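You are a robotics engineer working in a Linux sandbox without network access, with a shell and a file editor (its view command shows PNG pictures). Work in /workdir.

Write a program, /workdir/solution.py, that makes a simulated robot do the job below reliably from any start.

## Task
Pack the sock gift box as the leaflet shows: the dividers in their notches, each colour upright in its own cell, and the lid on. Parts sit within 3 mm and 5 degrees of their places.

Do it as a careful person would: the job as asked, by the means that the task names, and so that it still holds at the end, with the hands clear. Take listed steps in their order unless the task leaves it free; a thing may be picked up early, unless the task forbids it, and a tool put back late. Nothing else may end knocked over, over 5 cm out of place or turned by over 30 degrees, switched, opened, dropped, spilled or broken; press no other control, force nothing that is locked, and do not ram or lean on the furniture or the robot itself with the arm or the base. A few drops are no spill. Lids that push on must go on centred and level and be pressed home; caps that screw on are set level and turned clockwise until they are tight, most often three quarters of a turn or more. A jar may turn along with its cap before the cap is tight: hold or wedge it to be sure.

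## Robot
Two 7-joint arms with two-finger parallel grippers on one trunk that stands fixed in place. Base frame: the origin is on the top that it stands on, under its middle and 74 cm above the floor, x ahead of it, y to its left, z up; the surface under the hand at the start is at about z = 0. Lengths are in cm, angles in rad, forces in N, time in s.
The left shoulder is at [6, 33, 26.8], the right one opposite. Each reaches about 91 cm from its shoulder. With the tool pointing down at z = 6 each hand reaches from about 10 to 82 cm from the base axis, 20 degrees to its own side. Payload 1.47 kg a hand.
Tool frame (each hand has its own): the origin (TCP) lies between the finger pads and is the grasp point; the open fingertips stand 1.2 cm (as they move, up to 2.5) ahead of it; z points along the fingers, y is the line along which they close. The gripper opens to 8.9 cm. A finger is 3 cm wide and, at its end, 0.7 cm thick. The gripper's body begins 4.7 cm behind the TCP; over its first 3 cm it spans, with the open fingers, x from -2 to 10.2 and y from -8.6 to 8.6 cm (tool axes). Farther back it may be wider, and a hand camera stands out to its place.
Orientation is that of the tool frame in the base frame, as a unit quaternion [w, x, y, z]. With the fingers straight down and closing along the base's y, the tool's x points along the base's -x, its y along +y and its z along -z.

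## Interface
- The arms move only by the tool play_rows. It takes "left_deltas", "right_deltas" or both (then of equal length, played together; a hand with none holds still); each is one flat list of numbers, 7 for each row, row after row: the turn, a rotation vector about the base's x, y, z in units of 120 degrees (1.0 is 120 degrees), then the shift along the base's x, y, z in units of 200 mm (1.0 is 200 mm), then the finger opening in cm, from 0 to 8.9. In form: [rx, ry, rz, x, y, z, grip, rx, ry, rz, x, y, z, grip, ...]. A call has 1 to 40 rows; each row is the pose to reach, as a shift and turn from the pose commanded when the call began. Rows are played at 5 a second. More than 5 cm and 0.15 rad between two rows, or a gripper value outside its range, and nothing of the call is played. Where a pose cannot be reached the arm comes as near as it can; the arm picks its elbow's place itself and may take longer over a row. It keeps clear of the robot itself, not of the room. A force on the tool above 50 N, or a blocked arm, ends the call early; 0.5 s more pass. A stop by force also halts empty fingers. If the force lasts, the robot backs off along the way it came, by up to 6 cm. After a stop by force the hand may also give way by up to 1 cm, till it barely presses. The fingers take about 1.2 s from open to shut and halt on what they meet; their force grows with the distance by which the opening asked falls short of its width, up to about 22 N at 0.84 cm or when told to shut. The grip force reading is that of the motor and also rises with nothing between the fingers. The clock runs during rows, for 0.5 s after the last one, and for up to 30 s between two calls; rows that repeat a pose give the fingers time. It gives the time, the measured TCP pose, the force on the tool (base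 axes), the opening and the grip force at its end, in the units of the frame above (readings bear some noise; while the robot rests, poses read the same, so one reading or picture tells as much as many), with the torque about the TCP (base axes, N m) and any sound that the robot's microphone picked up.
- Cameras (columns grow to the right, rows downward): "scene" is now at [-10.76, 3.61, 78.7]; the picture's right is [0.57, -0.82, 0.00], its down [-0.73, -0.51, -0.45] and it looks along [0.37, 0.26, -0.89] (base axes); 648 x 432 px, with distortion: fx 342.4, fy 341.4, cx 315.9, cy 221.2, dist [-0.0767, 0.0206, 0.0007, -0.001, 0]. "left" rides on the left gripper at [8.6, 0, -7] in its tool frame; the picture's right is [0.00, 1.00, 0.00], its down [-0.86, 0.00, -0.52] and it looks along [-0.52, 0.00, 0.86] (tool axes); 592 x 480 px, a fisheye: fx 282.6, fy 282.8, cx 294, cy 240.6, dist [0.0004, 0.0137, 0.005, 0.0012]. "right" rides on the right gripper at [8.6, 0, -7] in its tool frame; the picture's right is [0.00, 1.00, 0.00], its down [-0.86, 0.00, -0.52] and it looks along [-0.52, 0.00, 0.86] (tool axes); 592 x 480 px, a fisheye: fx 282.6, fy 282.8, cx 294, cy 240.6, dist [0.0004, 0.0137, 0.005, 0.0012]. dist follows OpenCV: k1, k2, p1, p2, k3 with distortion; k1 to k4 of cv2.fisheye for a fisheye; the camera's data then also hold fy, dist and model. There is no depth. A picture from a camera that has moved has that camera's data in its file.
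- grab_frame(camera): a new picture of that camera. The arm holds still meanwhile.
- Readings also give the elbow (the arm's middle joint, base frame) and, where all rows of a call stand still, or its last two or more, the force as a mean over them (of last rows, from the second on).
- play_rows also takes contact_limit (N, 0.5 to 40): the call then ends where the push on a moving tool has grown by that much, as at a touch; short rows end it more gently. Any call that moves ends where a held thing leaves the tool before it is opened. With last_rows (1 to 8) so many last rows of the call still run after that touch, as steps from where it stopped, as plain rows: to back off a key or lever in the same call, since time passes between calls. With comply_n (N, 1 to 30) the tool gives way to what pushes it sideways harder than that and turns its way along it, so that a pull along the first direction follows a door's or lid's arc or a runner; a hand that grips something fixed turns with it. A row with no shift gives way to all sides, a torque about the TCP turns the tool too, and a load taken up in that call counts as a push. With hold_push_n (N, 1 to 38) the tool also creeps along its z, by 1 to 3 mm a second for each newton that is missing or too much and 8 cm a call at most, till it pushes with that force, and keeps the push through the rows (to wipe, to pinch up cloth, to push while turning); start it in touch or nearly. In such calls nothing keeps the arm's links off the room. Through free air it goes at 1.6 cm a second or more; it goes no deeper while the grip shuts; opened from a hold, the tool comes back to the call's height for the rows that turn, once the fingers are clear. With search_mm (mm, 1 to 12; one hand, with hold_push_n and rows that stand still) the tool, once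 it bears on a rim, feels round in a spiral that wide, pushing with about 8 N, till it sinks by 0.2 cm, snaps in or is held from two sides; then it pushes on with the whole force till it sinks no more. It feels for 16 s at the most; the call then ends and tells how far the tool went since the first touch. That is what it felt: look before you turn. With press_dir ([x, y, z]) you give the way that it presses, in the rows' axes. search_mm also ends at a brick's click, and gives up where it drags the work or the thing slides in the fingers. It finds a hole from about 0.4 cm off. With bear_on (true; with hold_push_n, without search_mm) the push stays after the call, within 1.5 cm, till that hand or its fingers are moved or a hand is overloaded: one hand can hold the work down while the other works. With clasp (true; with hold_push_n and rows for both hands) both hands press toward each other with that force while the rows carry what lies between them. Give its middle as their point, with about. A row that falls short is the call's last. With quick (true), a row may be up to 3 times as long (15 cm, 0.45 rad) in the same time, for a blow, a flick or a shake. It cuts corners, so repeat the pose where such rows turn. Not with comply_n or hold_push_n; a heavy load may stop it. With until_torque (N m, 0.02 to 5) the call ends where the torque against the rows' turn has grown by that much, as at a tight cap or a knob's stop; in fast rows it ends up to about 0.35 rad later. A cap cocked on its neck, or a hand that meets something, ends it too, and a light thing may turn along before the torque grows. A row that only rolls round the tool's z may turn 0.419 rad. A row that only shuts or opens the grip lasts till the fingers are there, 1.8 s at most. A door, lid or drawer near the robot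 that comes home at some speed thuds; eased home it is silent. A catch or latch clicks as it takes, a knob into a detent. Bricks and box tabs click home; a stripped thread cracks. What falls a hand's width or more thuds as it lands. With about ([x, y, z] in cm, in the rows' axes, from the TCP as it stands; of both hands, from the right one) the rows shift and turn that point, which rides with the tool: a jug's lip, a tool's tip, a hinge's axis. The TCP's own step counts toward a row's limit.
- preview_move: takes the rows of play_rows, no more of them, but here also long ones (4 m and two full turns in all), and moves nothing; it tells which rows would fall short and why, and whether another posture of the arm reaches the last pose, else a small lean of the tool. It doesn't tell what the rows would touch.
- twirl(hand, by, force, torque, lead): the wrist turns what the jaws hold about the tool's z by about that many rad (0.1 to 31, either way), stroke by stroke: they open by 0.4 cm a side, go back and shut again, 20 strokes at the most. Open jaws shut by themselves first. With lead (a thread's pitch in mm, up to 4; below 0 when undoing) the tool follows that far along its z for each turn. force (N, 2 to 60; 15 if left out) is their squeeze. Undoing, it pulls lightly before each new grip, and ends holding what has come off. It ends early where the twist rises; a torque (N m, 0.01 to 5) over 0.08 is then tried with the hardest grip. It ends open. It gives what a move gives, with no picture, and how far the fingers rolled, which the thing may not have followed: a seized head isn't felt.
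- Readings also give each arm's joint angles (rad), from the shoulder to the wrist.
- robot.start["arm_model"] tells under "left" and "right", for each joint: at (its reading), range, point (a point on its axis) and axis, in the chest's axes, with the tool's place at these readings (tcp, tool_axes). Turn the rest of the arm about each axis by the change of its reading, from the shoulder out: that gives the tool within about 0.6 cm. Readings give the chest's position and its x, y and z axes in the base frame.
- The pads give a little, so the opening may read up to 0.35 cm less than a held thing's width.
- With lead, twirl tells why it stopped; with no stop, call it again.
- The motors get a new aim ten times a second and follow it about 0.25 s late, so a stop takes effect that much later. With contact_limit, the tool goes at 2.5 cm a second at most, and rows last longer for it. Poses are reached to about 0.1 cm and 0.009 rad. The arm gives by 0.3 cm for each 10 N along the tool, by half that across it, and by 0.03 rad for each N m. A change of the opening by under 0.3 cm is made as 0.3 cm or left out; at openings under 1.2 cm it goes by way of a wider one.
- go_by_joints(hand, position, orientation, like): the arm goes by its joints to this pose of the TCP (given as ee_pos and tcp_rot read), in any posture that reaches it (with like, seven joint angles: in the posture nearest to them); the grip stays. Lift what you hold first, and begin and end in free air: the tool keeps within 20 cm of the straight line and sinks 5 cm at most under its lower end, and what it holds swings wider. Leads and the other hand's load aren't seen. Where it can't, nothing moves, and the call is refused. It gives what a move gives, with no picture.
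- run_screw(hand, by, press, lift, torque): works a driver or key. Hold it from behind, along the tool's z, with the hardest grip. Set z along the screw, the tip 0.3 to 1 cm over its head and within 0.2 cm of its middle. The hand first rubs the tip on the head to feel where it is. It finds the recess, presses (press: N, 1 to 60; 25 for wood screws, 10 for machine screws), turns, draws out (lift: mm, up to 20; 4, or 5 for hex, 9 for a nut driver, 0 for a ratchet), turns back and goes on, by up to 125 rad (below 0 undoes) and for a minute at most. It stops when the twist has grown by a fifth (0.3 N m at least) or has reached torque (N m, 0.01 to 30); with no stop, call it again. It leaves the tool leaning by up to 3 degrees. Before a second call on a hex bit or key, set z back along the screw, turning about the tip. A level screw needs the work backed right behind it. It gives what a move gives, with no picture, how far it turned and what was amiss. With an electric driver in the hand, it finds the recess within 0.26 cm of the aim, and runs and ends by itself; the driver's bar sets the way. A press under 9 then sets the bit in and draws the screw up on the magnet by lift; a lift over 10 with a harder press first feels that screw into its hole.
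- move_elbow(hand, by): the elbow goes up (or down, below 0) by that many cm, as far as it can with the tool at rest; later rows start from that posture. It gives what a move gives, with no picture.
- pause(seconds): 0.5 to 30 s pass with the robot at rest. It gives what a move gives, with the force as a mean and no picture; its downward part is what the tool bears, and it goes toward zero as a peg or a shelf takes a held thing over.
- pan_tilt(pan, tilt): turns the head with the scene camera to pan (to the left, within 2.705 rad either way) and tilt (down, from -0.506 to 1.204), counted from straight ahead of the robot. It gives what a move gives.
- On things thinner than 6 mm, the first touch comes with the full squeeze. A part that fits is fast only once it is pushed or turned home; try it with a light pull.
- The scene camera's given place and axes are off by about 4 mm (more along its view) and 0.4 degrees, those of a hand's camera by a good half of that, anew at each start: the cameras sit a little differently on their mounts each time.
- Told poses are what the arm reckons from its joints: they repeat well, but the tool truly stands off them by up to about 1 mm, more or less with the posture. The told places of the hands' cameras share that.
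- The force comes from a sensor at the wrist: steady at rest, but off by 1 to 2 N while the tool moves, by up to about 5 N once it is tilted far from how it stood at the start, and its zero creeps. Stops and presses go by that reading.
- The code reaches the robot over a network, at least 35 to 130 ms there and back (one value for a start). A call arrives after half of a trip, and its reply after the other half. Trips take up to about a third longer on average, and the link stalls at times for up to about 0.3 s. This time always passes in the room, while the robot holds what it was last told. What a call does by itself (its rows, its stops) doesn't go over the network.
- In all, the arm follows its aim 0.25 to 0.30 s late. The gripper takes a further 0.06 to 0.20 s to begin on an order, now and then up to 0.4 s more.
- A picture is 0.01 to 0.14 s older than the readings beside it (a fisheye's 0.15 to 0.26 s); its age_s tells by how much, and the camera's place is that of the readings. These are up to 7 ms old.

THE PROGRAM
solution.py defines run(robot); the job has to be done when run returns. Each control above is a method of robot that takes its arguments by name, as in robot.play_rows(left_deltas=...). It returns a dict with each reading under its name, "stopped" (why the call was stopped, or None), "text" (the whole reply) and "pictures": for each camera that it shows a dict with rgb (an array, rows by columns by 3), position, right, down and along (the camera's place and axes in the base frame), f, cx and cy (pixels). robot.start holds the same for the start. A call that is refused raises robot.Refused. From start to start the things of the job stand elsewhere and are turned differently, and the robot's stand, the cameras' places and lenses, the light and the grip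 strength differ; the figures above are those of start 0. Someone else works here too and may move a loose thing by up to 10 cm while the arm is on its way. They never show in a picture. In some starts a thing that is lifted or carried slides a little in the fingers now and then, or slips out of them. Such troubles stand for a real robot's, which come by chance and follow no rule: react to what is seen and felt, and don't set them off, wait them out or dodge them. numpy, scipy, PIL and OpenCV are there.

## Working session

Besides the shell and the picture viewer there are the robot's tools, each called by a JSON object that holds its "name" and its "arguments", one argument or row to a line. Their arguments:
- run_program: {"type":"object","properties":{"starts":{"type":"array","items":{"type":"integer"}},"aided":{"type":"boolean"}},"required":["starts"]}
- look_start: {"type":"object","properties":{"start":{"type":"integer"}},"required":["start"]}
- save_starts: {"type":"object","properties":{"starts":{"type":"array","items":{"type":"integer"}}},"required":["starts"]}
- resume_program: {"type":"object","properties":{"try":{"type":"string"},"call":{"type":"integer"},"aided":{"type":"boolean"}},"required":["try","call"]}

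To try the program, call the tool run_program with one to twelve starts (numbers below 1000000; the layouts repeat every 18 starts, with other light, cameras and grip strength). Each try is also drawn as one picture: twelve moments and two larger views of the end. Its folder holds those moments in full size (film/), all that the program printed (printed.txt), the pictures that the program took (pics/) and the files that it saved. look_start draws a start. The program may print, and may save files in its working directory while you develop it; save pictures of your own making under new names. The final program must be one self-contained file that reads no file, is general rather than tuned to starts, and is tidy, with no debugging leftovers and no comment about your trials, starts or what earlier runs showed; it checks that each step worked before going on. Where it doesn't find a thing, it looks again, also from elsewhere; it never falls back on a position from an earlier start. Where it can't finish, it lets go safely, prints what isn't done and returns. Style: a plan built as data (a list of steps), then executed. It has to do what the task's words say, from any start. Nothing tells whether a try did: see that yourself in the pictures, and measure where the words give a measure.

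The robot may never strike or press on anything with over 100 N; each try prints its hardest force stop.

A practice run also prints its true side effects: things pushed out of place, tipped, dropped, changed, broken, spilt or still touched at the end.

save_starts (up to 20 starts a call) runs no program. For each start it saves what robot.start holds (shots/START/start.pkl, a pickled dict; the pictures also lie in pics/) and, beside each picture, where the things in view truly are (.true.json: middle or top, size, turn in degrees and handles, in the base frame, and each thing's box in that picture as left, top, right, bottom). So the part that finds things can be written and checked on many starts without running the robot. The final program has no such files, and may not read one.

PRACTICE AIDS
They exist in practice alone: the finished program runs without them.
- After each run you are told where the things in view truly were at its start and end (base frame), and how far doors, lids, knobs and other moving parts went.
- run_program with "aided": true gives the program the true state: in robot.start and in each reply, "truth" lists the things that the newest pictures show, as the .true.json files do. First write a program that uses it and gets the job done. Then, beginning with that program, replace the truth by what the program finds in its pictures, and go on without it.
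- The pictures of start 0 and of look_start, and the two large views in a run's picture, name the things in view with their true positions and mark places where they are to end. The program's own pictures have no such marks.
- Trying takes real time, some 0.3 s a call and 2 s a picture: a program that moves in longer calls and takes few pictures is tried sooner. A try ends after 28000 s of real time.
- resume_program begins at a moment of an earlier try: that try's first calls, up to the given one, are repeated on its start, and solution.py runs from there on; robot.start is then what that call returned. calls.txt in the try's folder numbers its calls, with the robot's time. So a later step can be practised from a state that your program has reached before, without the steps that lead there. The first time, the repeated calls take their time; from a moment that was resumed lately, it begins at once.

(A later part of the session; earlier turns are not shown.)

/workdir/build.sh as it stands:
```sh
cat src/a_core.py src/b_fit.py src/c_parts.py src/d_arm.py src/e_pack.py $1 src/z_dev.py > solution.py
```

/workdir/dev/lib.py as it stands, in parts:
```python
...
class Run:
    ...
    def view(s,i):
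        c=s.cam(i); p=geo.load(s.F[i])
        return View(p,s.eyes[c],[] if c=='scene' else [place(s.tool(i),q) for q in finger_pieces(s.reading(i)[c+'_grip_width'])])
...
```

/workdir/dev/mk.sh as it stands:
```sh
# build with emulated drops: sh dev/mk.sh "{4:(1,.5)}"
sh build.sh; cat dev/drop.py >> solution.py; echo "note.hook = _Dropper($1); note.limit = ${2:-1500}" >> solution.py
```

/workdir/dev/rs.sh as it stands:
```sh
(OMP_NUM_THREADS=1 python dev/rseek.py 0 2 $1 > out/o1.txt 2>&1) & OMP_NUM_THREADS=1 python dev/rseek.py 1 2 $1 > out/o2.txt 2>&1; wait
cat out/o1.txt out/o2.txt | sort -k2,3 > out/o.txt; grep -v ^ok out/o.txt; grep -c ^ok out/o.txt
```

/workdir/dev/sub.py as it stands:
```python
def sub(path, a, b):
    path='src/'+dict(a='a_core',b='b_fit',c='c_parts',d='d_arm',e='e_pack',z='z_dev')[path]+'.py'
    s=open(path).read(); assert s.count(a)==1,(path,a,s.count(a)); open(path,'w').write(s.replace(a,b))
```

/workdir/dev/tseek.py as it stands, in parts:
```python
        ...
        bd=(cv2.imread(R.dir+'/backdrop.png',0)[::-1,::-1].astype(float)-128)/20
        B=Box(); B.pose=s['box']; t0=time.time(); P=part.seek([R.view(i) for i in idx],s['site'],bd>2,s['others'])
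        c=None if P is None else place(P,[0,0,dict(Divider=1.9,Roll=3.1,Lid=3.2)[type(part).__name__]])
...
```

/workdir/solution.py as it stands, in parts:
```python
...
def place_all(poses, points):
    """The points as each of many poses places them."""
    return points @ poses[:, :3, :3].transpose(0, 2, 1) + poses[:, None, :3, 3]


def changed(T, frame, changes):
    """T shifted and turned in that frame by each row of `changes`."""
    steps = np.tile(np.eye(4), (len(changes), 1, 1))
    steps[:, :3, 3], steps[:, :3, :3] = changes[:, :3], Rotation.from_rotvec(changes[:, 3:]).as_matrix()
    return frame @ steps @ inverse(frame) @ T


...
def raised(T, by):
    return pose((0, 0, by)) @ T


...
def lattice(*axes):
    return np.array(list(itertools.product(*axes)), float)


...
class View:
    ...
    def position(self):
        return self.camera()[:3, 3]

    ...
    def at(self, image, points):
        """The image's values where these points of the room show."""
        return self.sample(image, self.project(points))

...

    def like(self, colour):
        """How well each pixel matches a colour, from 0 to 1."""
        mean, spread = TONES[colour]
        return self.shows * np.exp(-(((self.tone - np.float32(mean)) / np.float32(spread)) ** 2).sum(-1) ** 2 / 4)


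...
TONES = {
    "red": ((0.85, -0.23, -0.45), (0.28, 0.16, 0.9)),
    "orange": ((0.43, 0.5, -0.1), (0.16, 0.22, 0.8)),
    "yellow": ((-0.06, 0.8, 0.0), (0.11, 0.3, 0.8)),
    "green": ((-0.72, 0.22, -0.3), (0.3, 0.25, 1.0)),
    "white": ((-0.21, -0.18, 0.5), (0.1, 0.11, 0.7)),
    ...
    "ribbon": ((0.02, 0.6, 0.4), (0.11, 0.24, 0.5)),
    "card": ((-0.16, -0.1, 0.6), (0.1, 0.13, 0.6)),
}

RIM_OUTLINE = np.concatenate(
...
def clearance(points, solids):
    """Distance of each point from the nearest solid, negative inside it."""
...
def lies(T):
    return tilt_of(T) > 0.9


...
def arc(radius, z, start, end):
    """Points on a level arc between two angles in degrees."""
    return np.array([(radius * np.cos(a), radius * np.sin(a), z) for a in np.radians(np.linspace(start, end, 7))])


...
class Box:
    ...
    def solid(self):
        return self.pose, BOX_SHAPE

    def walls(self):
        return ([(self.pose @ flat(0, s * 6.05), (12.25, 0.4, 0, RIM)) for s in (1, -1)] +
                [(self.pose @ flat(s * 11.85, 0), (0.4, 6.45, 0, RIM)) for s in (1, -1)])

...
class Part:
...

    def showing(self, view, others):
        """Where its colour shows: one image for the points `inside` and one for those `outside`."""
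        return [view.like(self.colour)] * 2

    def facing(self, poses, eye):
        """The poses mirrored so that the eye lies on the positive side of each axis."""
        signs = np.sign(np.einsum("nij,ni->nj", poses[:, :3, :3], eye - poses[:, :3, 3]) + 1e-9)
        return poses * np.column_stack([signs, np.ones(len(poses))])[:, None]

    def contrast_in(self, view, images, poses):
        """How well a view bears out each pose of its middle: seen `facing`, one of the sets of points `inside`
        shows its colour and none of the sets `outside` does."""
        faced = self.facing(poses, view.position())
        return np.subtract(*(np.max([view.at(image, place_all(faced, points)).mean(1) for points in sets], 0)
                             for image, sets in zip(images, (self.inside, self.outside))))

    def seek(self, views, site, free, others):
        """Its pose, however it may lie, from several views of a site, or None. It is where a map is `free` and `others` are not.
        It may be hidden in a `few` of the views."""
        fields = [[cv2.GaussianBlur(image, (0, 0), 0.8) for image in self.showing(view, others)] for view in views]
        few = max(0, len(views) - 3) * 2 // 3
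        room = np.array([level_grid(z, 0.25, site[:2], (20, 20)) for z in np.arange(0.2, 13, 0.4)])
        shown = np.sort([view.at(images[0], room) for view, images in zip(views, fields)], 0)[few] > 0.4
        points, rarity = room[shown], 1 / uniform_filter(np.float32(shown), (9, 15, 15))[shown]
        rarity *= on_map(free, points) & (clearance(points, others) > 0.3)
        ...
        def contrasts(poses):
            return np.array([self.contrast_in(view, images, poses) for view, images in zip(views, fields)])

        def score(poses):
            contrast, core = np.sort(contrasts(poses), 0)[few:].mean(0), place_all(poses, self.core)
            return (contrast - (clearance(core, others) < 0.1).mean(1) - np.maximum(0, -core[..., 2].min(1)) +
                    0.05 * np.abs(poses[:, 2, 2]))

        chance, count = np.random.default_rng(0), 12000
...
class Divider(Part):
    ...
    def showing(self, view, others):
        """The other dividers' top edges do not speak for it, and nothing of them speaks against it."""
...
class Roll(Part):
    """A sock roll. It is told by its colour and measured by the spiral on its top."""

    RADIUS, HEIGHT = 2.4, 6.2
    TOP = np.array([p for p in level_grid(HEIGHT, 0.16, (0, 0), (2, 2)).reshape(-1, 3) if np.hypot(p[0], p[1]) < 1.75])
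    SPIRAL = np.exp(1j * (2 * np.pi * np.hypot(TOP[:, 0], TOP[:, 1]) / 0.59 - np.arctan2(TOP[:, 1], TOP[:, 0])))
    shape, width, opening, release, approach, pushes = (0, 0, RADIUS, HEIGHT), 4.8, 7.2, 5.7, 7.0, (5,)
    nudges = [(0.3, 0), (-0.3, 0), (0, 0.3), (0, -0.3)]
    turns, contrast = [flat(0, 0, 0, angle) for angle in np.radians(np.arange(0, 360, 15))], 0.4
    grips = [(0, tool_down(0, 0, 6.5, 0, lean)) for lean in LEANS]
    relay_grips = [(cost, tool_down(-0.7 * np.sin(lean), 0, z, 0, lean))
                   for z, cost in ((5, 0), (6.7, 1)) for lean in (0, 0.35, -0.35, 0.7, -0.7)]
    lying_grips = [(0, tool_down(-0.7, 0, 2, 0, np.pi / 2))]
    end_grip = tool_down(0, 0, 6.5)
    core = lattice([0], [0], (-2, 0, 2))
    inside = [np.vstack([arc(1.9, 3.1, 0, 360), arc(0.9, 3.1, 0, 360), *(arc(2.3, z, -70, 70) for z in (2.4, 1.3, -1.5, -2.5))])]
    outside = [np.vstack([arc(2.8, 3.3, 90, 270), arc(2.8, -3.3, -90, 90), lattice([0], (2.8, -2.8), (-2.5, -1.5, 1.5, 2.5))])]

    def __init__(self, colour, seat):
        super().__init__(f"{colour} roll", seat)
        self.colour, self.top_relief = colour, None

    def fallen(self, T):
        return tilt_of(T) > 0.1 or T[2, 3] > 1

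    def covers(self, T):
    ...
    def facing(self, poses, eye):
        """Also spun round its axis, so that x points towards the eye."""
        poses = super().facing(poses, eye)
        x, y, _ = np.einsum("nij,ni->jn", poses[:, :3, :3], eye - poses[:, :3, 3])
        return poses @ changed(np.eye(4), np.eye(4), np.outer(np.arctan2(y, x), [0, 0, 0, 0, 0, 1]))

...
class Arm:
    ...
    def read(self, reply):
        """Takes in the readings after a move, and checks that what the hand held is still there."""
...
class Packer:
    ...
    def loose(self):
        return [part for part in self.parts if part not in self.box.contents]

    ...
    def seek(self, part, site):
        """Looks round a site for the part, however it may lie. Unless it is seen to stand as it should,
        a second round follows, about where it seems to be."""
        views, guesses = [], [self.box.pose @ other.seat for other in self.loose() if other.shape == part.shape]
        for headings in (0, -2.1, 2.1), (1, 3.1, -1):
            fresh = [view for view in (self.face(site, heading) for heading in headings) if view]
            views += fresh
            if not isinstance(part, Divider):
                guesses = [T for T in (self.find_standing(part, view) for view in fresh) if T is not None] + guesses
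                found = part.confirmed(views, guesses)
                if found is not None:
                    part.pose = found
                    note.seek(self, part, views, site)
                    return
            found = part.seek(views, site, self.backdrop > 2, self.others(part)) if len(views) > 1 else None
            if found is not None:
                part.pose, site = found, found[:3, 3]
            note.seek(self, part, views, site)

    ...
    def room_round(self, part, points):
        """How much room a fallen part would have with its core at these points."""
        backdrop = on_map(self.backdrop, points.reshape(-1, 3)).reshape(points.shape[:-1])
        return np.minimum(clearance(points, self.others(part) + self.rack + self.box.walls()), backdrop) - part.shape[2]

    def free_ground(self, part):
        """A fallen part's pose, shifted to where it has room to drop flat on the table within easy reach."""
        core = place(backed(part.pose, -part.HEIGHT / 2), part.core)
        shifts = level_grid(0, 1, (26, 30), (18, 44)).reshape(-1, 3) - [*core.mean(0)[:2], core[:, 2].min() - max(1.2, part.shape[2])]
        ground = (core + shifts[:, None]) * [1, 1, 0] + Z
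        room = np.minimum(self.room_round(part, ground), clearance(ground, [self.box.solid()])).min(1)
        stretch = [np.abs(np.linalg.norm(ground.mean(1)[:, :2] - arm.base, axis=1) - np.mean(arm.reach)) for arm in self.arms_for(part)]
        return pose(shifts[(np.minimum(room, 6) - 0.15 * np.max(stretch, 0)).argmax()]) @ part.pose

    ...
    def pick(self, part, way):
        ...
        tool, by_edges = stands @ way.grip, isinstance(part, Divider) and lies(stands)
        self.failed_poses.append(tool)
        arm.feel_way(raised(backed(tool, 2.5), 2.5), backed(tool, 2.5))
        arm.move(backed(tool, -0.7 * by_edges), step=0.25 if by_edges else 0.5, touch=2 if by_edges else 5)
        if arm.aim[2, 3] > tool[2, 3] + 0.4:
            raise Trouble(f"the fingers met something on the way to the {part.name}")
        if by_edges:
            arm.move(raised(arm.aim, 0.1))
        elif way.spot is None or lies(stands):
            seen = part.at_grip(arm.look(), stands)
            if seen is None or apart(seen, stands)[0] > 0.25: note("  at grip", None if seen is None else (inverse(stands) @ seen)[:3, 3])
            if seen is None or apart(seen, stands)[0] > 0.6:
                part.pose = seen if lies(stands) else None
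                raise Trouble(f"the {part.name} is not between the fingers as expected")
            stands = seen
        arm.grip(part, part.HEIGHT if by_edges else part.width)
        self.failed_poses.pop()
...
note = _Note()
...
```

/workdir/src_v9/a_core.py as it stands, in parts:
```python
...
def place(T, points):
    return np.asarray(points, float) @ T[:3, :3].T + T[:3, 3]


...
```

```bash
cd /workdir; python - <<'E'
exec(open('dev/sub.py').read())
sub('a','''    def like(self, colour):
        """How well each pixel matches a colour, from 0 to 1."""
        mean, spread = TONES[colour]
        return self.shows * np.exp(-(((self.tone - np.float32(mean)) / np.float32(spread)) ** 2).sum(-1) ** 2 / 4)
''','''    def like(self, colour, strength=1):
        """How well each pixel matches a colour of that strength, from 0 to 1."""
        mean, spread = np.float32(TONES[colour]) * np.float32([strength, strength, 1])
        return self.shows * np.exp(-(((self.tone - mean) / spread) ** 2).sum(-1) ** 2 / 4)
''')
sub('c','''    "card": ((-0.16, -0.1, 0.6), (0.1, 0.13, 0.6)),
''','''    "card": ((-0.16, -0.1, 0.6), (0.1, 0.13, 0.6)),
    "paper": ((-0.06, 0.11, 0.35), (0.08, 0.08, 0.5)),
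''')
sub('c','''    def seek(self, views, site, free, others):''','''    def intrusion(self, poses, others):
        """How badly each pose of its middle runs into other solids or the table."""
        core = place_all(poses, self.core)
        return (clearance(core, others) < 0.1).mean(1) + np.maximum(0, -core[..., 2].min(1))

    def seek(self, views, site, free, others):''')
sub('c','''            contrast, core = np.sort(contrasts(poses), 0)[few:].mean(0), place_all(poses, self.core)
            return (contrast - (clearance(core, others) < 0.1).mean(1) - np.maximum(0, -core[..., 2].min(1)) +
                    0.05 * np.abs(poses[:, 2, 2]))
''','''            return np.sort(contrasts(poses), 0)[few:].mean(0) - self.intrusion(poses, others) + 0.05 * np.abs(poses[:, 2, 2])
''')
sub('c','np.radians(np.arange(0, 360, 15))], 0.4','np.radians(np.arange(0, 360, 15))], 0.56')
sub('c','''    inside = [np.vstack([arc(1.9, 3.1, 0, 360), arc(0.9, 3.1, 0, 360), *(arc(2.3, z, -70, 70) for z in (2.4, 1.3, -1.5, -2.5))])]
    outside = [np.vstack([arc(2.8, 3.3, 90, 270), arc(2.8, -3.3, -90, 90), lattice([0], (2.8, -2.8), (-2.5, -1.5, 1.5, 2.5))])]
''','''    END = np.vstack([arc(2, 3.1, 0, 309), arc(2, 3.1, 26, 335), arc(1.1, 3.1, 0, 309)])
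    SIDE = np.vstack([arc(2.35, z, -62, 62) for z in (2.7, 2, 1.3, -1.4, -2.05, -2.7)])
    BAND = np.vstack([arc(2.5, z, -50, 50) for z in (-0.55, 0.45)])
    AROUND = np.vstack([arc(2.8, 3.3, 90, 270), arc(2.8, -3.3, -90, 90), lattice([0], (2.8, -2.8), (-2.5, -1.5, 1.5, 2.5))])
    inside = [np.vstack([END, SIDE])]
''')
sub('c','''    def facing(self, poses, eye):
        """Also spun round its axis, so that x points towards the eye."""
        poses = super().facing(poses, eye)
        x, y, _ = np.einsum("nij,ni->jn", poses[:, :3, :3], eye - poses[:, :3, 3])
        return poses @ changed(np.eye(4), np.eye(4), np.outer(np.arctan2(y, x), [0, 0, 0, 0, 0, 1]))
''','''    def showing(self, view, others):
        """Where its cloth shows, which pales when seen aslant, and where paper does."""
        return np.maximum(view.like(self.colour), view.like(self.colour, 0.68)), view.like("paper")

    def contrast_in(self, view, images, poses):
        """Its end and its side count as much as they face the eye, and less is asked of them when they hardly do."""
        poses = self.facing(poses, view.position())
        x, y, z = np.einsum("nij,ni->jn", poses[:, :3, :3], view.position() - poses[:, :3, 3])
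        poses = poses @ changed(np.eye(4), np.eye(4), np.outer(np.arctan2(y, x), [0, 0, 0, 0, 0, 1]))
        cloth, paper = (lambda points, image=image: view.at(image, place_all(poses, points)).mean(1) for image in images)
        end_on, side_on = np.sin(np.arctan2(np.maximum(z - 3.1, 0), np.hypot(x, y))), np.cos(np.arctan2(z, np.hypot(x, y)))
        end, side = (cloth(points) - np.clip(0.7 * on - 0.25, 0, 0.35) for points, on in ((self.END, end_on), (self.SIDE, side_on)))
        band = 0.9 * (paper(self.BAND) - 0.3) - 0.8 * cloth(self.BAND)
        return 1.55 * end_on * end + side_on * (1.75 * side + band) - cloth(self.AROUND)

    def intrusion(self, poses, others):
        lowest = poses[:, 2, 3] - 3.1 * np.abs(poses[:, 2, 2]) - 2.2 * np.hypot(poses[:, 0, 2], poses[:, 1, 2])
        room = clearance(place_all(poses, 0.4 * self.core), others).min(1) - 2.2
        return -0.3 * (np.minimum(room, 0) + np.minimum(lowest, 0))
''')
sub('e','''        views, guesses = [], [self.box.pose @ other.seat for other in self.loose() if other.shape == part.shape]
''','''        views, guesses = [], [self.box.pose @ other.seat for other in self.loose() if other.shape == part.shape]
        others = self.others(part) + self.box.walls()
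''')
sub('e','''                if found is not None:
                    part.pose = found
                    note.seek''','''                if found is not None and part.intrusion(raised(found, part.shape[3] / 2)[None], others)[0] < 0.06:
                    part.pose = found
                    note.seek''')
sub('e','self.backdrop > 2, self.others(part)) if','self.backdrop > 2, others) if')
sub('e','elif way.spot is None or lies(stands):','elif way.finish != self.relay:')
E
sh build.sh; echo "WALLS=True" > out/v4.py; sh dev/rs.sh out/v4.py; cat dev/bad.py; grep -n "def intrusion" -A4 solution.py | head -8
```

```text
BAD 35_63 242 red 6 0.30 T 2.4 90 None 3.4s
BAD 37_74 442 red 2 0.47 T 2.4 90 None 1.4s
BAD 37_74 481 red 2 0.38 T 2.4 90 None 1.2s
73
import sys,re
n=0
for l in sys.stdin:
    m=re.search(r'T \(([-\d.]+), (\d+)\) \(\[(.*)\], (\d+)\)',l); d=re.search(r' d(\d+) ',l)
    if m and max(abs(float(x)) for x in m[3].split(','))<=.25 and abs(int(m[2])-int(m[4]))<5: n+=1
    elif l.strip().endswith('None') and (not d or int(d[1])>22): pass
    else: print(l,end='')
print('good',n)
603:    def intrusion(self, poses, others):
604-        """How badly each pose of its middle runs into other solids or the table."""
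605-        core = place_all(poses, self.core)
606-        return (clearance(core, others) < 0.1).mean(1) + np.maximum(0, -core[..., 2].min(1))
607-
--
828:    def intrusion(self, poses, others):
829-        lowest = poses[:, 2, 3] - 3.1 * np.abs(poses[:, 2, 2]) - 2.2 * np.hypot(poses[:, 0, 2], poses[:, 1, 2])
```

```bash
cd /workdir; python - <<'E'
exec(open('dev/sub.py').read())
sub('e','''part.intrusion(raised(found, part.shape[3] / 2)[None], others)[0] < 0.06:''','''clearance(place(found, [3 * Z]), others)[0] > part.shape[2] - 0.2:''')
E
sh build.sh; sed -i "s/bd>2,s\['others'\])/bd>2,s['others']+(B.walls() if os.environ.get('W') else []))/" dev/tseek.py; export OMP_NUM_THREADS=1; (timeout 560 python dev/tseek.py '02[5-8]*' divider > out/d0.txt 2>&1 &  W=1 timeout 560 python dev/tseek.py '02[5-8]*' divider > out/d1.txt 2>&1; wait); wc -l out/d?.txt; python dev/bad.py < out/d0.txt | tail -1;  python dev/bad.py < out/d1.txt | tail -1; diff <(python dev/bad.py < out/d0.txt | cut -d' ' -f1,2) <(python dev/bad.py < out/d1.txt | cut -d' ' -f1,2)
```

```text
  225 out/d0.txt
  225 out/d1.txt
  450 total
good 168
good 168
```

```bash
cd /workdir; python - <<'E'
exec(open('dev/sub.py').read())
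sub('e','''        room = np.minimum(self.room_round(part, ground), clearance(ground, [self.box.solid()])).min(1)
''','''        room = np.min([self.room_round(part, ground), clearance(ground, [self.box.solid()]), clearance(ground, self.fixtures) - 7], (0, 2))
''')
E
sh dev/mk.sh "[(range(4,12),4,.05)]" 1700; tail -1 solution.py
```

```text
note.hook = _Dropper([(range(4,12),4,.05)]); note.limit = 1700
```

{"name": "run_program", "arguments": {
  "starts": [72,74,76,80,81,82,83,84],
  "aided": true
}}

```text
start 72: the program ran to its end; ended at 1159 s after 653 calls; force stops 0; side effects: none; picture: runs/038_start72/film.png
truly, at the start (base frame, cm): sock box middle [24.7, 30.0, 2.2], turned -92.0 degrees; long divider middle [22.4, 62.0, 3.1], turned -57.0 degrees; short divider middle [13.9, 56.4, 3.1], turned -57.0 degrees; short divider middle [16.7, 58.3, 3.1], turned -57.0 degrees; short divider middle [19.6, 60.1, 3.1], turned -57.0 degrees; red sock roll middle [33.8, -7.6, 3.1], turned -63.0 degrees; orange sock roll middle [18.1, -6.3, 3.1], turned -25.0 degrees; yellow sock roll middle [38.0, 1.1, 3.1], turned 19.0 degrees; green sock roll middle [11.6, 21.7, 3.1], turned 77.0 degrees; white sock roll middle [26.2, 11.9, 3.1], turned 93.0 degrees; blue sock roll middle [39.0, 12.3, 3.1], turned 144.0 degrees; pink sock roll middle [16.8, 4.1, 3.1], turned 166.0 degrees; purple sock roll middle [25.2, 3.9, 3.1], turned -109.0 degrees; sock box lid middle [40.7, 31.1, 3.2], turned -89.0 degrees; slotted block middle [18.1, 59.2, 1.2], turned -57.0 degrees; taped stock carton middle [58.0, -21.0, 6.5], turned -88.0 degrees
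truly, at the end (base frame, cm): sock box middle [23.4, 29.7, 2.2], turned -93.0 degrees; long divider middle [23.4, 29.7, 2.3], turned -93.0 degrees; short divider middle [23.7, 35.5, 2.3], turned 177.0 degrees; short divider middle [23.4, 29.8, 2.3], turned 177.0 degrees; short divider middle [23.0, 23.9, 2.3], turned 177.0 degrees; red sock roll middle [26.7, 38.2, 3.5], turned -41.0 degrees; orange sock roll middle [26.5, 32.4, 3.5], turned -13.0 degrees; yellow sock roll middle [26.1, 26.6, 3.5], turned 46.0 degrees; green sock roll middle [0.1, 23.6, 2.4], turned -70.0 degrees; white sock roll middle [26.2, 11.9, 3.1], turned 93.0 degrees; blue sock roll middle [39.1, 12.3, 3.1], turned 145.0 degrees; pink sock roll middle [16.8, 4.1, 3.1], turned 166.0 degrees; purple sock roll middle [25.2, 3.9, 3.1], turned -109.0 degrees; sock box lid middle [40.7, 31.1, 3.2], turned -89.0 degrees; slotted block middle [18.0, 59.1, 1.2], turned -56.0 degrees; taped stock carton middle [58.0, -21.0, 6.5], turned -88.0 degrees
Stopped: the green roll is not where it was. Not done: stand the green roll in its cell; stand the white roll in its cell; stand the blue roll in its cell; stand the pink roll in its cell; stand the purple roll in its cell; check all rolls once more; put the lid on; take the hands clear.
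cpu 82

start 74: the program crashed; ended at 3675 s after 1708 calls; force stops 0; side effects: none; picture: runs/038_start74/film.png
truly, at the start (base frame, cm): sock box middle [22.9, 26.6, 2.2], turned -79.0 degrees; long divider middle [37.7, 56.5, 3.1], turned -90.0 degrees; short divider middle [27.5, 56.5, 3.1], turned -90.0 degrees; short divider middle [30.9, 56.5, 3.1], turned -90.0 degrees; short divider middle [34.3, 56.5, 3.1], turned -90.0 degrees; red sock roll middle [39.7, -10.8, 3.1], turned -105.0 degrees; orange sock roll middle [25.5, -13.0, 3.1], turned -80.0 degrees; yellow sock roll middle [40.3, -2.3, 3.1], turned 14.0 degrees; green sock roll middle [16.9, 8.9, 3.1], turned 74.0 degrees; white sock roll middle [30.4, 7.5, 3.1], turned 98.0 degrees; blue sock roll middle [38.8, 6.5, 3.1], turned 161.0 degrees; pink sock roll middle [11.8, -1.3, 3.1], turned -153.0 degrees; purple sock roll middle [23.6, -4.4, 3.1], turned -151.0 degrees; sock box lid middle [42.3, 26.2, 3.2], turned -93.0 degrees; leaflet middle [62.4, 25.0, 13.3], turned -90.0 degrees; taped stock carton middle [58.0, -26.0, 6.5], turned -88.0 degrees
truly, at the end (base frame, cm): sock box middle [24.3, 26.8, 2.2], turned -79.0 degrees; long divider middle [24.3, 26.8, 2.3], turned -79.0 degrees; short divider middle [23.3, 32.5, 2.3], turned -169.0 degrees; short divider middle [24.4, 26.8, 2.3], turned -169.0 degrees; short divider middle [25.4, 21.1, 2.3], turned 11.0 degrees; red sock roll middle [25.6, 35.9, 3.5], turned -180.0 degrees; orange sock roll middle [26.6, 30.2, 3.5], turned -53.0 degrees; yellow sock roll middle [27.8, 24.6, 3.5], turned 38.0 degrees; green sock roll middle [28.8, 18.8, 3.5], turned 69.0 degrees; white sock roll middle [19.8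, 34.9, 3.5], turned 143.0 degrees; blue sock roll middle [33.0, 4.8, 2.4], turned 140.0 degrees; pink sock roll middle [11.8, -1.3, 3.1], turned -153.0 degrees; purple sock roll middle [23.6, -4.4, 3.1], turned -151.0 degrees; sock box lid middle [42.4, 27.2, 3.2], turned -93.0 degrees; slotted block middle [32.7, 56.5, 1.2], turned -91.0 degrees; taped stock carton middle [58.0, -26.0, 6.5], turned -88.0 degrees
cpu 310
Traceback (most recent call last):
  File "solution.py", line 1819, in run
    _run(r)
    ~~~~^^^
  File "solution.py", line 1759, in run
    reason = packer.attempt(action, *arguments)
  File "solution.py", line 1732, in attempt
    action(*arguments)
    ~~~~~~^^^^^^^^^^^^
  File "solution.py", line 1678, in pack
    self.locate(part)
    ~~~~~~~~~~~^^^^^^
  File "solution.py", line 1299, in locate
    self.seek(part, part.near)
    ~~~~~~~~~^^^^^^^^^^^^^^^^^
  File "solution.py", line 1280, in seek
    fresh = [view for view in (self.face(site, heading) for heading in headings) if view]
                              ^^^^^^^^^^^^^^^^^^^^^^^^^^^^^^^^^^^^^^^^^^^^^^^^^^
  File "solution.py", line 1280, in <genexpr>
    fresh = [view for view in (self.face(site, heading) for heading in headings) if view]
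                               ~~~~~~~~~^^^^^^^^^^^^^^^
  File "solution.py", line 1269, in face
    if arm.reaches(*arm.over(tool, height)):
       ~~~~~~~~~~~^^^^^^^^^^^^^^^^^^^^^^^^^
  File "solution.py", line 1019, in reaches
    reply = self.robot.preview_move(**self.rows(self.path(targets, 25, 0.9)))
  File "solution.py", line 1806, in call
    if len(s._log) > note.limit: raise SystemError('too many calls')
                                 ^^^^^^^^^^^^^^^^^^^^^^^^^^^^^^^^^^^
SystemError: too many calls

start 76: the program ran to its end; ended at 3722 s after 1693 calls; force stops 0; side effects: none; picture: runs/038_start76/film.png
truly, at the start (base frame, cm): sock box middle [25.5, 20.0, 2.2], turned -90.0 degrees; long divider middle [23.4, 45.3, 3.1], turned -72.0 degrees; short divider middle [13.7, 42.2, 3.1], turned -72.0 degrees; short divider middle [17.0, 43.2, 3.1], turned -72.0 degrees; short divider middle [20.2, 44.3, 3.1], turned -72.0 degrees; red sock roll middle [30.4, -15.7, 3.1], turned -75.0 degrees; orange sock roll middle [21.1, -14.2, 3.1], turned -61.0 degrees; yellow sock roll middle [45.9, -3.4, 3.1], turned -8.0 degrees; green sock roll middle [11.8, 1.7, 3.1], turned 17.0 degrees; white sock roll middle [26.4, 2.1, 3.1], turned 125.0 degrees; blue sock roll middle [44.6, 8.3, 3.1], turned 142.0 degrees; pink sock roll middle [21.8, -5.9, 3.1], turned -171.0 degrees; purple sock roll middle [35.1, -8.0, 3.1], turned -114.0 degrees; sock box lid middle [42.2, 27.2, 3.2], turned -97.0 degrees; leaflet middle [62.6, 16.7, 13.3], turned -90.0 degrees; slotted block middle [18.6, 43.7, 1.2], turned -72.0 degrees
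truly, at the end (base frame, cm): sock box middle [24.5, 19.7, 2.2], turned -90.0 degrees; long divider middle [24.6, 19.7, 2.3], turned -90.0 degrees; short divider middle [24.6, 19.7, 2.3], turned -179.0 degrees; short divider middle [24.6, 25.5, 2.3], turned -180.0 degrees; short divider middle [24.6, 13.8, 2.3], turned -180.0 degrees; red sock roll middle [27.4, 28.3, 3.5], turned -21.0 degrees; orange sock roll middle [27.4, 22.5, 3.5], turned -26.0 degrees; yellow sock roll middle [27.5, 16.8, 3.5], turned -68.0 degrees; green sock roll middle [9.9, 12.1, 2.4], turned 44.0 degrees; white sock roll middle [26.4, 2.1, 3.1], turned 125.0 degrees; blue sock roll middle [44.6, 8.3, 3.1], turned 142.0 degrees; pink sock roll middle [21.4, -6.0, 3.1], turned -168.0 degrees; purple sock roll middle [35.1, -8.0, 3.1], turned -114.0 degrees; sock box lid middle [42.2, 27.2, 3.2], turned -97.0 degrees; slotted block middle [18.6, 43.7, 1.2], turned -72.0 degrees; taped stock carton middle [58.0, -31.0, 6.5], turned -88.0 degrees
Stopped: the green roll does not sit right. Not done: stand the green roll in its cell; stand the white roll in its cell; stand the blue roll in its cell; stand the pink roll in its cell; stand the purple roll in its cell; check all rolls once more; put the lid on; take the hands clear.
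cpu 325

start 80: the program ran to its end; ended at 1091 s after 496 calls; force stops 0; side effects: none; picture: runs/038_start80/film.png
truly, at the start (base frame, cm): sock box middle [25.2, 23.9, 2.2], turned -90.0 degrees; long divider middle [24.5, 52.2, 3.1], turned -111.0 degrees; short divider middle [15.0, 55.8, 3.1], turned -111.0 degrees; short divider middle [18.2, 54.6, 3.1], turned -111.0 degrees; short divider middle [21.4, 53.4, 3.1], turned -111.0 degrees; red sock roll middle [36.5, -10.5, 3.1], turned -94.0 degrees; orange sock roll middle [17.3, -13.4, 3.1], turned -69.0 degrees; yellow sock roll middle [43.8, -1.4, 3.1], turned -4.0 degrees; green sock roll middle [11.9, 10.5, 3.1], turned 69.0 degrees; white sock roll middle [24.5, 6.5, 3.1], turned 94.0 degrees; blue sock roll middle [44.4, 12.5, 3.1], turned 119.0 degrees; pink sock roll middle [32.2, 6.7, 3.1], turned -173.0 degrees; purple sock roll middle [26.7, -4.9, 3.1], turned -97.0 degrees; sock box lid middle [40.9, 31.9, 3.2], turned -87.0 degrees; leaflet middle [60.6, 18.8, 13.3], turned -89.0 degrees; slotted block middle [19.8, 54.0, 1.2], turned -111.0 degrees
truly, at the end (base frame, cm): sock box middle [24.2, 23.6, 2.2], turned -90.0 degrees; long divider middle [24.2, 23.6, 2.3], turned 90.0 degrees; short divider middle [24.3, 29.5, 2.3], turned 180.0 degrees; short divider middle [24.2, 23.6, 2.3], turned 180.0 degrees; short divider middle [24.2, 17.8, 2.3], turned 180.0 degrees; red sock roll middle [27.2, 32.3, 3.5], turned -66.0 degrees; orange sock roll middle [27.1, 26.5, 3.5], turned -39.0 degrees; yellow sock roll middle [27.0, 20.7, 3.5], turned -49.0 degrees; green sock roll middle [26.9, 15.0, 3.5], turned 53.0 degrees; white sock roll middle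 [21.7, 26.9, 5.2], turned 109.0 degrees; blue sock roll middle [44.4, 12.5, 3.1], turned 119.0 degrees; pink sock roll middle [32.2, 6.7, 3.1], turned -173.0 degrees; purple sock roll middle [26.7, -4.9, 3.1], turned -97.0 degrees; sock box lid middle [40.9, 31.9, 3.2], turned -87.0 degrees; slotted block middle [19.6, 54.0, 1.2], turned -111.0 degrees; taped stock carton middle [58.0, -26.0, 6.5], turned -88.0 degrees
Stopped: the left hand met something. Not done: stand the white roll in its cell; stand the blue roll in its cell; stand the pink roll in its cell; stand the purple roll in its cell; check all rolls once more; put the lid on; take the hands clear.
cpu 87

start 81: the program ran to its end; ended at 1100 s after 524 calls; force stops 0; side effects: none; picture: runs/038_start81/film.png
truly, at the start (base frame, cm): sock box middle [24.8, 21.5, 2.2], turned -92.0 degrees; long divider middle [33.2, 49.3, 3.1], turned -117.0 degrees; short divider middle [24.0, 53.9, 3.1], turned -117.0 degrees; short divider middle [27.1, 52.3, 3.1], turned -117.0 degrees; short divider middle [30.1, 50.8, 3.1], turned -117.0 degrees; red sock roll middle [30.3, -16.5, 3.1], turned -116.0 degrees; orange sock roll middle [19.0, -14.9, 3.1], turned -44.0 degrees; yellow sock roll middle [38.8, -6.8, 3.1], turned 6.0 degrees; green sock roll middle [21.8, 3.0, 3.1], turned 62.0 degrees; white sock roll middle [30.0, 1.5, 3.1], turned 98.0 degrees; blue sock roll middle [41.7, 1.5, 3.1], turned 149.0 degrees; pink sock roll middle [18.4, -6.0, 3.1], turned -131.0 degrees; purple sock roll middle [27.7, -7.8, 3.1], turned -108.0 degrees; sock box lid middle [41.8, 19.9, 3.2], turned -83.0 degrees; slotted block middle [28.6, 51.6, 1.2], turned -117.0 degrees; gift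 box middle [60.0, 71.0, 14.0], turned -82.0 degrees
truly, at the end (base frame, cm): sock box middle [23.7, 21.3, 2.2], turned -91.0 degrees; long divider middle [23.8, 21.3, 2.3], turned -91.0 degrees; short divider middle [23.9, 27.0, 2.3], turned 179.0 degrees; short divider middle [23.8, 21.2, 2.3], turned 179.0 degrees; short divider middle [23.7, 15.5, 2.3], turned 179.0 degrees; red sock roll middle [26.9, 30.0, 3.5], turned -122.0 degrees; orange sock roll middle [26.7, 24.1, 3.5], turned 17.0 degrees; yellow sock roll middle [26.7, 18.4, 3.5], turned 72.0 degrees; green sock roll middle [26.5, 12.5, 3.5], turned 62.0 degrees; white sock roll middle [21.0, 30.0, 3.5], turned 113.0 degrees; blue sock roll middle [20.9, 24.3, 3.5], turned 146.0 degrees; pink sock roll middle [20.9, 18.4, 3.5], turned -114.0 degrees; purple sock roll middle [20.8, 12.7, 3.5], turned -74.0 degrees; sock box lid middle [23.8, 21.3, 6.2], turned -91.0 degrees; slotted block middle [28.6, 51.6, 1.2], turned -116.0 degrees; taped stock carton middle [58.0, -31.0, 6.5], turned -88.0 degrees
The box is packed and closed.
cpu 56

start 82: the program ran to its end; ended at 1295 s after 585 calls; force stops 0; side effects: none; picture: runs/038_start82/film.png
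truly, at the start (base frame, cm): sock box middle [26.2, 20.3, 2.2], turned -98.0 degrees; long divider middle [37.6, 52.2, 3.1], turned -66.0 degrees; short divider middle [28.3, 48.0, 3.1], turned -66.0 degrees; short divider middle [31.4, 49.4, 3.1], turned -66.0 degrees; short divider middle [34.5, 50.8, 3.1], turned -66.0 degrees; red sock roll middle [33.5, -16.0, 3.1], turned -91.0 degrees; orange sock roll middle [12.4, -12.4, 3.1], turned -42.0 degrees; yellow sock roll middle [43.1, -8.2, 3.1], turned -1.0 degrees; green sock roll middle [10.4, 3.4, 3.1], turned 72.0 degrees; white sock roll middle [26.7, 1.9, 3.1], turned 95.0 degrees; blue sock roll middle [42.6, 2.5, 3.1], turned 173.0 degrees; pink sock roll middle [22.3, -5.3, 3.1], turned 167.0 degrees; purple sock roll middle [30.3, -6.9, 3.1], turned -138.0 degrees; sock box lid middle [42.6, 20.8, 3.2], turned -90.0 degrees; leaflet middle [61.3, 21.7, 13.3], turned -88.0 degrees; slotted block middle [33.0, 50.1, 1.2], turned -66.0 degrees
truly, at the end (base frame, cm): sock box middle [25.1, 20.0, 2.2], turned -98.0 degrees; long divider middle [25.2, 20.0, 2.3], turned -98.0 degrees; short divider middle [25.9, 25.7, 2.3], turned 172.0 degrees; short divider middle [25.2, 20.0, 2.3], turned 172.0 degrees; short divider middle [24.4, 14.2, 2.3], turned 172.0 degrees; red sock roll middle [29.1, 28.2, 3.5], turned -53.0 degrees; orange sock roll middle [28.5, 22.5, 3.5], turned 3.0 degrees; yellow sock roll middle [27.7, 16.7, 3.5], turned 14.0 degrees; green sock roll middle [26.9, 11.0, 3.5], turned 109.0 degrees; white sock roll middle [17.8, 2.3, 3.1], turned -26.0 degrees; blue sock roll middle [42.6, 2.5, 3.1], turned 173.0 degrees; pink sock roll middle [22.3, -5.3, 3.1], turned 167.0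 degrees; purple sock roll middle [30.3, -6.9, 3.1], turned -138.0 degrees; sock box lid middle [42.6, 20.8, 3.2], turned -90.0 degrees; taped stock carton middle [58.0, -31.0, 6.5], turned -88.0 degrees; slotted block middle [32.9, 50.1, 1.2], turned -66.0 degrees
Stopped: the white roll is not where it was. Not done: stand the white roll in its cell; stand the blue roll in its cell; stand the pink roll in its cell; stand the purple roll in its cell; check all rolls once more; put the lid on; take the hands clear.
cpu 97

start 83: the program ran to its end; ended at 2774 s after 1280 calls; force stops 0; side effects: none; picture: runs/038_start83/film.png
truly, at the start (base frame, cm): sock box middle [22.2, 21.9, 2.2], turned -80.0 degrees; long divider middle [25.8, 50.7, 3.1], turned -105.0 degrees; short divider middle [16.0, 53.4, 3.1], turned -105.0 degrees; short divider middle [19.2, 52.5, 3.1], turned -105.0 degrees; short divider middle [22.5, 51.6, 3.1], turned -105.0 degrees; red sock roll middle [33.5, -15.6, 3.1], turned -114.0 degrees; orange sock roll middle [9.8, -2.6, 3.1], turned -10.0 degrees; yellow sock roll middle [46.2, 4.7, 3.1], turned -15.0 degrees; green sock roll middle [21.8, 3.0, 3.1], turned 28.0 degrees; white sock roll middle [30.4, 4.1, 3.1], turned 94.0 degrees; blue sock roll middle [45.7, 12.9, 3.1], turned 131.0 degrees; pink sock roll middle [19.0, -5.1, 3.1], turned 177.0 degrees; purple sock roll middle [35.6, -3.6, 3.1], turned -138.0 degrees; sock box lid middle [40.1, 30.6, 3.2], turned -92.0 degrees; taped stock carton middle [58.0, -31.0, 6.5], turned -88.0 degrees; slotted block middle [20.9, 52.1, 1.2], turned -105.0 degrees
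truly, at the end (base frame, cm): sock box middle [23.1, 21.4, 2.2], turned -84.0 degrees; long divider middle [23.1, 21.4, 2.3], turned 96.0 degrees; short divider middle [22.5, 27.2, 2.3], turned -174.0 degrees; short divider middle [23.1, 21.4, 2.3], turned -174.0 degrees; short divider middle [23.7, 15.6, 2.3], turned -174.0 degrees; red sock roll middle [25.1, 30.3, 3.5], turned -99.0 degrees; orange sock roll middle [25.7, 24.6, 3.5], turned -48.0 degrees; yellow sock roll middle [26.3, 18.9, 3.5], turned -70.0 degrees; green sock roll middle [26.8, 13.0, 3.5], turned 33.0 degrees; white sock roll middle [19.2, 29.8, 3.5], turned 61.0 degrees; blue sock roll middle [19.9, 24.0, 3.5], turned 50.0 degrees; pink sock roll middle [20.5, 18.3, 3.5], turned -178.0 degrees; purple sock roll middle [21.0, 12.5, 3.5], turned -120.0 degrees; sock box lid middle [23.1, 21.4, 6.2], turned -84.0 degrees; slotted block middle [20.9, 52.0, 1.2], turned -105.0 degrees; taped stock carton middle [58.0, -31.0, 6.5], turned -88.0 degrees
The box is packed and closed.
cpu 171

start 84: the program ran to its end; ended at 1482 s after 739 calls; force stops 0; side effects: none; picture: runs/038_start84/film.png
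truly, at the start (base frame, cm): sock box middle [24.5, 32.5, 2.2], turned -88.0 degrees; long divider middle [32.1, 60.3, 3.1], turned -77.0 degrees; short divider middle [22.2, 58.1, 3.1], turned -77.0 degrees; short divider middle [25.5, 58.8, 3.1], turned -77.0 degrees; short divider middle [28.8, 59.6, 3.1], turned -77.0 degrees; red sock roll middle [36.1, -6.6, 3.1], turned -122.0 degrees; orange sock roll middle [27.8, -6.3, 3.1], turned -74.0 degrees; yellow sock roll middle [46.1, 11.5, 3.1], turned 5.0 degrees; green sock roll middle [9.5, 20.8, 3.1], turned 82.0 degrees; white sock roll middle [24.7, 11.5, 3.1], turned 97.0 degrees; blue sock roll middle [37.7, 16.2, 3.1], turned 168.0 degrees; pink sock roll middle [16.0, 5.4, 3.1], turned -173.0 degrees; purple sock roll middle [37.6, 6.7, 3.1], turned -83.0 degrees; sock box lid middle [42.3, 34.0, 3.2], turned -90.0 degrees; slotted block middle [27.1, 59.2, 1.2], turned -77.0 degrees; leaflet middle [61.7, 32.3, 13.3], turned -92.0 degrees
truly, at the end (base frame, cm): sock box middle [23.5, 32.0, 2.2], turned -89.0 degrees; long divider middle [23.6, 32.0, 2.3], turned -89.0 degrees; short divider middle [23.5, 32.0, 2.3], turned -179.0 degrees; short divider middle [23.7, 26.2, 2.3], turned -179.0 degrees; short divider middle [23.4, 37.8, 2.3], turned -179.0 degrees; red sock roll middle [26.3, 40.7, 3.5], turned -35.0 degrees; orange sock roll middle [26.3, 35.0, 3.5], turned -58.0 degrees; yellow sock roll middle [26.6, 29.1, 3.5], turned 44.0 degrees; green sock roll middle [26.8, 23.4, 3.5], turned 159.0 degrees; white sock roll middle [20.5, 40.6, 3.5], turned 167.0 degrees; blue sock roll middle [20.6, 34.8, 3.5], turned -162.0 degrees; pink sock roll middle [20.7, 29.1, 3.5], turned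 100.0 degrees; purple sock roll middle [20.8, 23.3, 3.5], turned 152.0 degrees; sock box lid middle [23.5, 31.9, 6.2], turned -89.0 degrees; slotted block middle [27.2, 59.2, 1.2], turned -78.0 degrees; taped stock carton middle [58.0, -21.0, 6.5], turned -88.0 degrees
The box is packed and closed.
cpu 82
```

```bash
cd /workdir; cat > dev/n2.sh <<'E'
# compact story of a run from call number $2 on, $3 lines
grep -E "STOP|TROUBLE|FAILED|SEEK|DROP |DRAG|at grip|LAY| cost " runs/$1/notes.txt | awk -v a=$2 '$1>=a' | sed 's/ roll//; s/truth/T/; s/  */ /g; s/SEEK [a-z]* \[[^]]*\]/SEEK/; s/[][(),]//g' | uniq -f1 | head -${3:-40} | cut -c1-110
E
for s in 72 80 82; do echo == $s; d=$(grep "DROP " runs/038_start$s/notes.txt | tail -1 | cut -d' ' -f1); sh dev/n2.sh 038_start$s $d 24; done;  for s in 74 76; do echo == $s; d=$(grep "DROP " runs/038_start$s/notes.txt | tail -1 | cut -d' ' -f1); sh dev/n2.sh 038_start$s $d 28; done
```

```text
== 72
400 DROP green 1 4 18.74 19.72 14.28
401 TROUBLE the green slipped from the fingers
418 SEEK 10.48 21.3  2.4  90 T 10.3 21.4 2.4 74.0 90
432 SEEK 10.38 21.35 2.4  90 T 10.3 21.4 2.4 74.0 90
435 green left cost 2.3 relay 
435 LAY relay
442 TROUBLE the grip on the green was 0.0 cm wide
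462 SEEK  0.17 23.53 2.4  90 T 0.1 23.6 2.4 -70.0 90
496 LAY None
496 DRAG  0. -3. left inf
496 TROUBLE no arm reaches the green and its place
512 SEEK None T 0.1 23.6 2.4 -70.0 90
537 green left cost 2.8 after 8
540 TROUBLE the green is not where it was
565 SEEK  0.15 23.53 2.4  90 T 0.1 23.6 2.4 -70.0 90
600 LAY None
600 DRAG  0. -3. left inf
600 TROUBLE no arm reaches the green and its place
616 SEEK None T 0.1 23.6 2.4 -70.0 90
640 green left cost 2.7 after 7
643 TROUBLE the green is not where it was
643 FAILED stand the green in its cell
== 80
291 DROP white 1 6 21.32 32.47 14.32
292 TROUBLE the white slipped from the fingers
309 SEEK 21.19 26.89 4.78 48 T 21.7 26.9 5.2 109.0 50
323 SEEK 21.59 26.98 4.98 49 T 21.7 26.9 5.2 109.0 50
327 white right cost 1.5 
329 white right cost 6.4 relay 
330 TROUBLE the right arm was stopped on its way
347 SEEK 21.59 26.96 5.11 49 T 21.7 26.9 5.2 109.0 50
360 SEEK 21.63 26.96 5.  48 T 21.7 26.9 5.2 109.0 50
364 white right cost 1.5 
366 white right cost 9.3 relay 
367 TROUBLE the right arm was stopped on its way
384 SEEK 21.62 26.95 5.12 49 T 21.7 26.9 5.2 109.0 50
397 SEEK 21.65 26.95 5.  48 T 21.7 26.9 5.2 109.0 50
401 white right cost 1.5 
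403 white left cost 6.2 relay 
406 TROUBLE the left hand met something
424 SEEK 21.63 26.94 5.14 50 T 21.7 26.9 5.2 109.0 50
437 SEEK 21.66 26.94 4.98 48 T 21.7 26.9 5.2 109.0 50
441 white right cost 1.5 
443 white left cost 9.2 relay 
446 TROUBLE the left hand met something
464 SEEK 21.61 26.97 5.13 49 T 21.7 26.9 5.2 109.0 50
477 SEEK 21.64 26.96 4.97 48 T 21.7 26.9 5.2 109.0 50
== 82
358 DROP white 1 5 25.3 22.89 14.3
359 TROUBLE the white slipped from the fingers
376 SEEK 22.43 23.34 3.49 8 T 22.6 23.6 3.5 -20.0 180
389 SEEK 22.44 23.29 3.42 8 T 22.6 23.6 3.5 -20.0 180
394 white right cost 1.1 after 1
397 white right cost 2.2 relay after 1
414 white right cost 1.1 after 1
417 TROUBLE the white is not where it was
431 SEEK 17.77 2.26 3.15 1 T 17.8 2.3 3.1 -26.0 180
450 SEEK 17.82 2.28 3.18 1 T 17.8 2.3 3.1 -26.0 180
453 white right cost 1.2 
456 TROUBLE the white is not where it was
470 SEEK 17.8  2.24 3.17 1 T 17.8 2.3 3.1 -26.0 180
489 SEEK 17.8  2.3  3.22 1 T 17.8 2.3 3.1 -26.0 180
492 white right cost 1.2 
495 TROUBLE the white is not where it was
509 SEEK 17.78 2.27 3.15 1 T 17.8 2.3 3.1 -26.0 180
528 SEEK 17.79 2.28 3.12 1 T 17.8 2.3 3.1 -26.0 180
531 white right cost 1.1 
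534 TROUBLE the white is not where it was
548 SEEK 17.78 2.27 3.16 1 T 17.8 2.3 3.1 -26.0 180
567 SEEK 17.81 2.27 3.16 0 T 17.8 2.3 3.1 -26.0 180
571 white right cost 1.1 after 1
574 TROUBLE the white is not where it was
== 74
1081 DROP blue 1 4 29.92 20.79 14.24
1082 TROUBLE the blue slipped from the fingers
1099 SEEK 33.43 10.82 2.4  90 T 33.2 10.6 2.4 140.0 90
1113 SEEK 33.33 10.8  2.4  90 T 33.2 10.6 2.4 140.0 90
1117 blue left cost 0.5 relay 
1122 at grip -0. 0. 6.2
1122 TROUBLE the blue is not between the fingers as expected
1132 blue right cost 0.7 relay 
1132 LAY relay
1153 SEEK 31.85 5.11 2.4  90 T 31.8 5.0 2.4 140.0 90
1168 SEEK 31.91 5.05 2.4  90 T 31.8 5.0 2.4 140.0 90
1176 blue right cost 0.0 relay after 1
1176 LAY relay
1197 SEEK 32.05 5.08 2.4  90 T 32.0 4.9 2.4 141.0 90
1212 SEEK 32.12 5.06 2.4  90 T 32.0 4.9 2.4 141.0 90
1219 blue right cost 0.0 relay 
1219 LAY relay
1240 SEEK 32.02 4.96 2.4  90 T 32.0 4.8 2.4 141.0 90
1255 SEEK 32.07 4.9  2.4  90 T 32.0 4.8 2.4 141.0 90
1263 blue right cost 0.0 relay after 1
1263 LAY relay
1284 SEEK 32.02 4.99 2.4  90 T 32.0 4.8 2.4 141.0 90
1299 SEEK 32.08 4.98 2.4  90 T 32.0 4.8 2.4 141.0 90
1307 blue right cost 0.0 relay after 1
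1307 LAY relay
1328 SEEK 32.04 4.97 2.4  90 T 32.0 4.8 2.4 141.0 90
1343 SEEK 32.07 4.98 2.4  90 T 32.0 4.8 2.4 141.0 90
1347 blue left cost 0.4 relay 
== 76
285 DROP green 1 7 27.51 10.99 14.21
286 TROUBLE the green slipped from the fingers
305 SEEK 21.09 11.82 5.51 52 T 21.1 11.7 5.6 -2.0 58
319 SEEK 21.13 11.77 5.44 54 T 21.1 11.7 5.6 -2.0 58
324 green left cost 2.3 relay after 1
324 LAY relay
345 SEEK  9.49 14.04 2.4  90 T 9.3 14.3 2.4 35.0 90
371 SEEK  9.41 14.24 2.4  90 T 9.3 14.3 2.4 35.0 90
382 green right cost 0.8 relay after 3
382 LAY relay
405 SEEK 10.03 13.09 2.4  90 T 9.9 13.1 2.4 35.0 90
418 SEEK 10.05 13.07 2.4  90 T 9.9 13.1 2.4 35.0 90
427 green right cost 1.0 relay after 3
427 LAY relay
450 SEEK 10.03 13.01 2.4  90 T 10.0 13.1 2.4 35.0 90
463 SEEK 10.07 13.02 2.4  90 T 10.0 13.1 2.4 35.0 90
466 green left cost 0.7 relay 
471 at grip 0. 0. 6.2
471 TROUBLE the green is not between the fingers as expected
484 green right cost 1.0 relay after 1
484 LAY relay
507 SEEK  9.94 13.11 2.4  90 T 9.9 13.2 2.4 35.0 90
520 SEEK  9.96 13.13 2.4  90 T 9.9 13.2 2.4 35.0 90
527 green right cost 1.0 relay after 1
527 LAY relay
550 SEEK 10.06 12.97 2.4  90 T 10.0 13.0 2.4 36.0 90
563 SEEK 10.1  12.97 2.4  90 T 10.0 13.0 2.4 36.0 90
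570 green right cost 1.0 relay after 1
```

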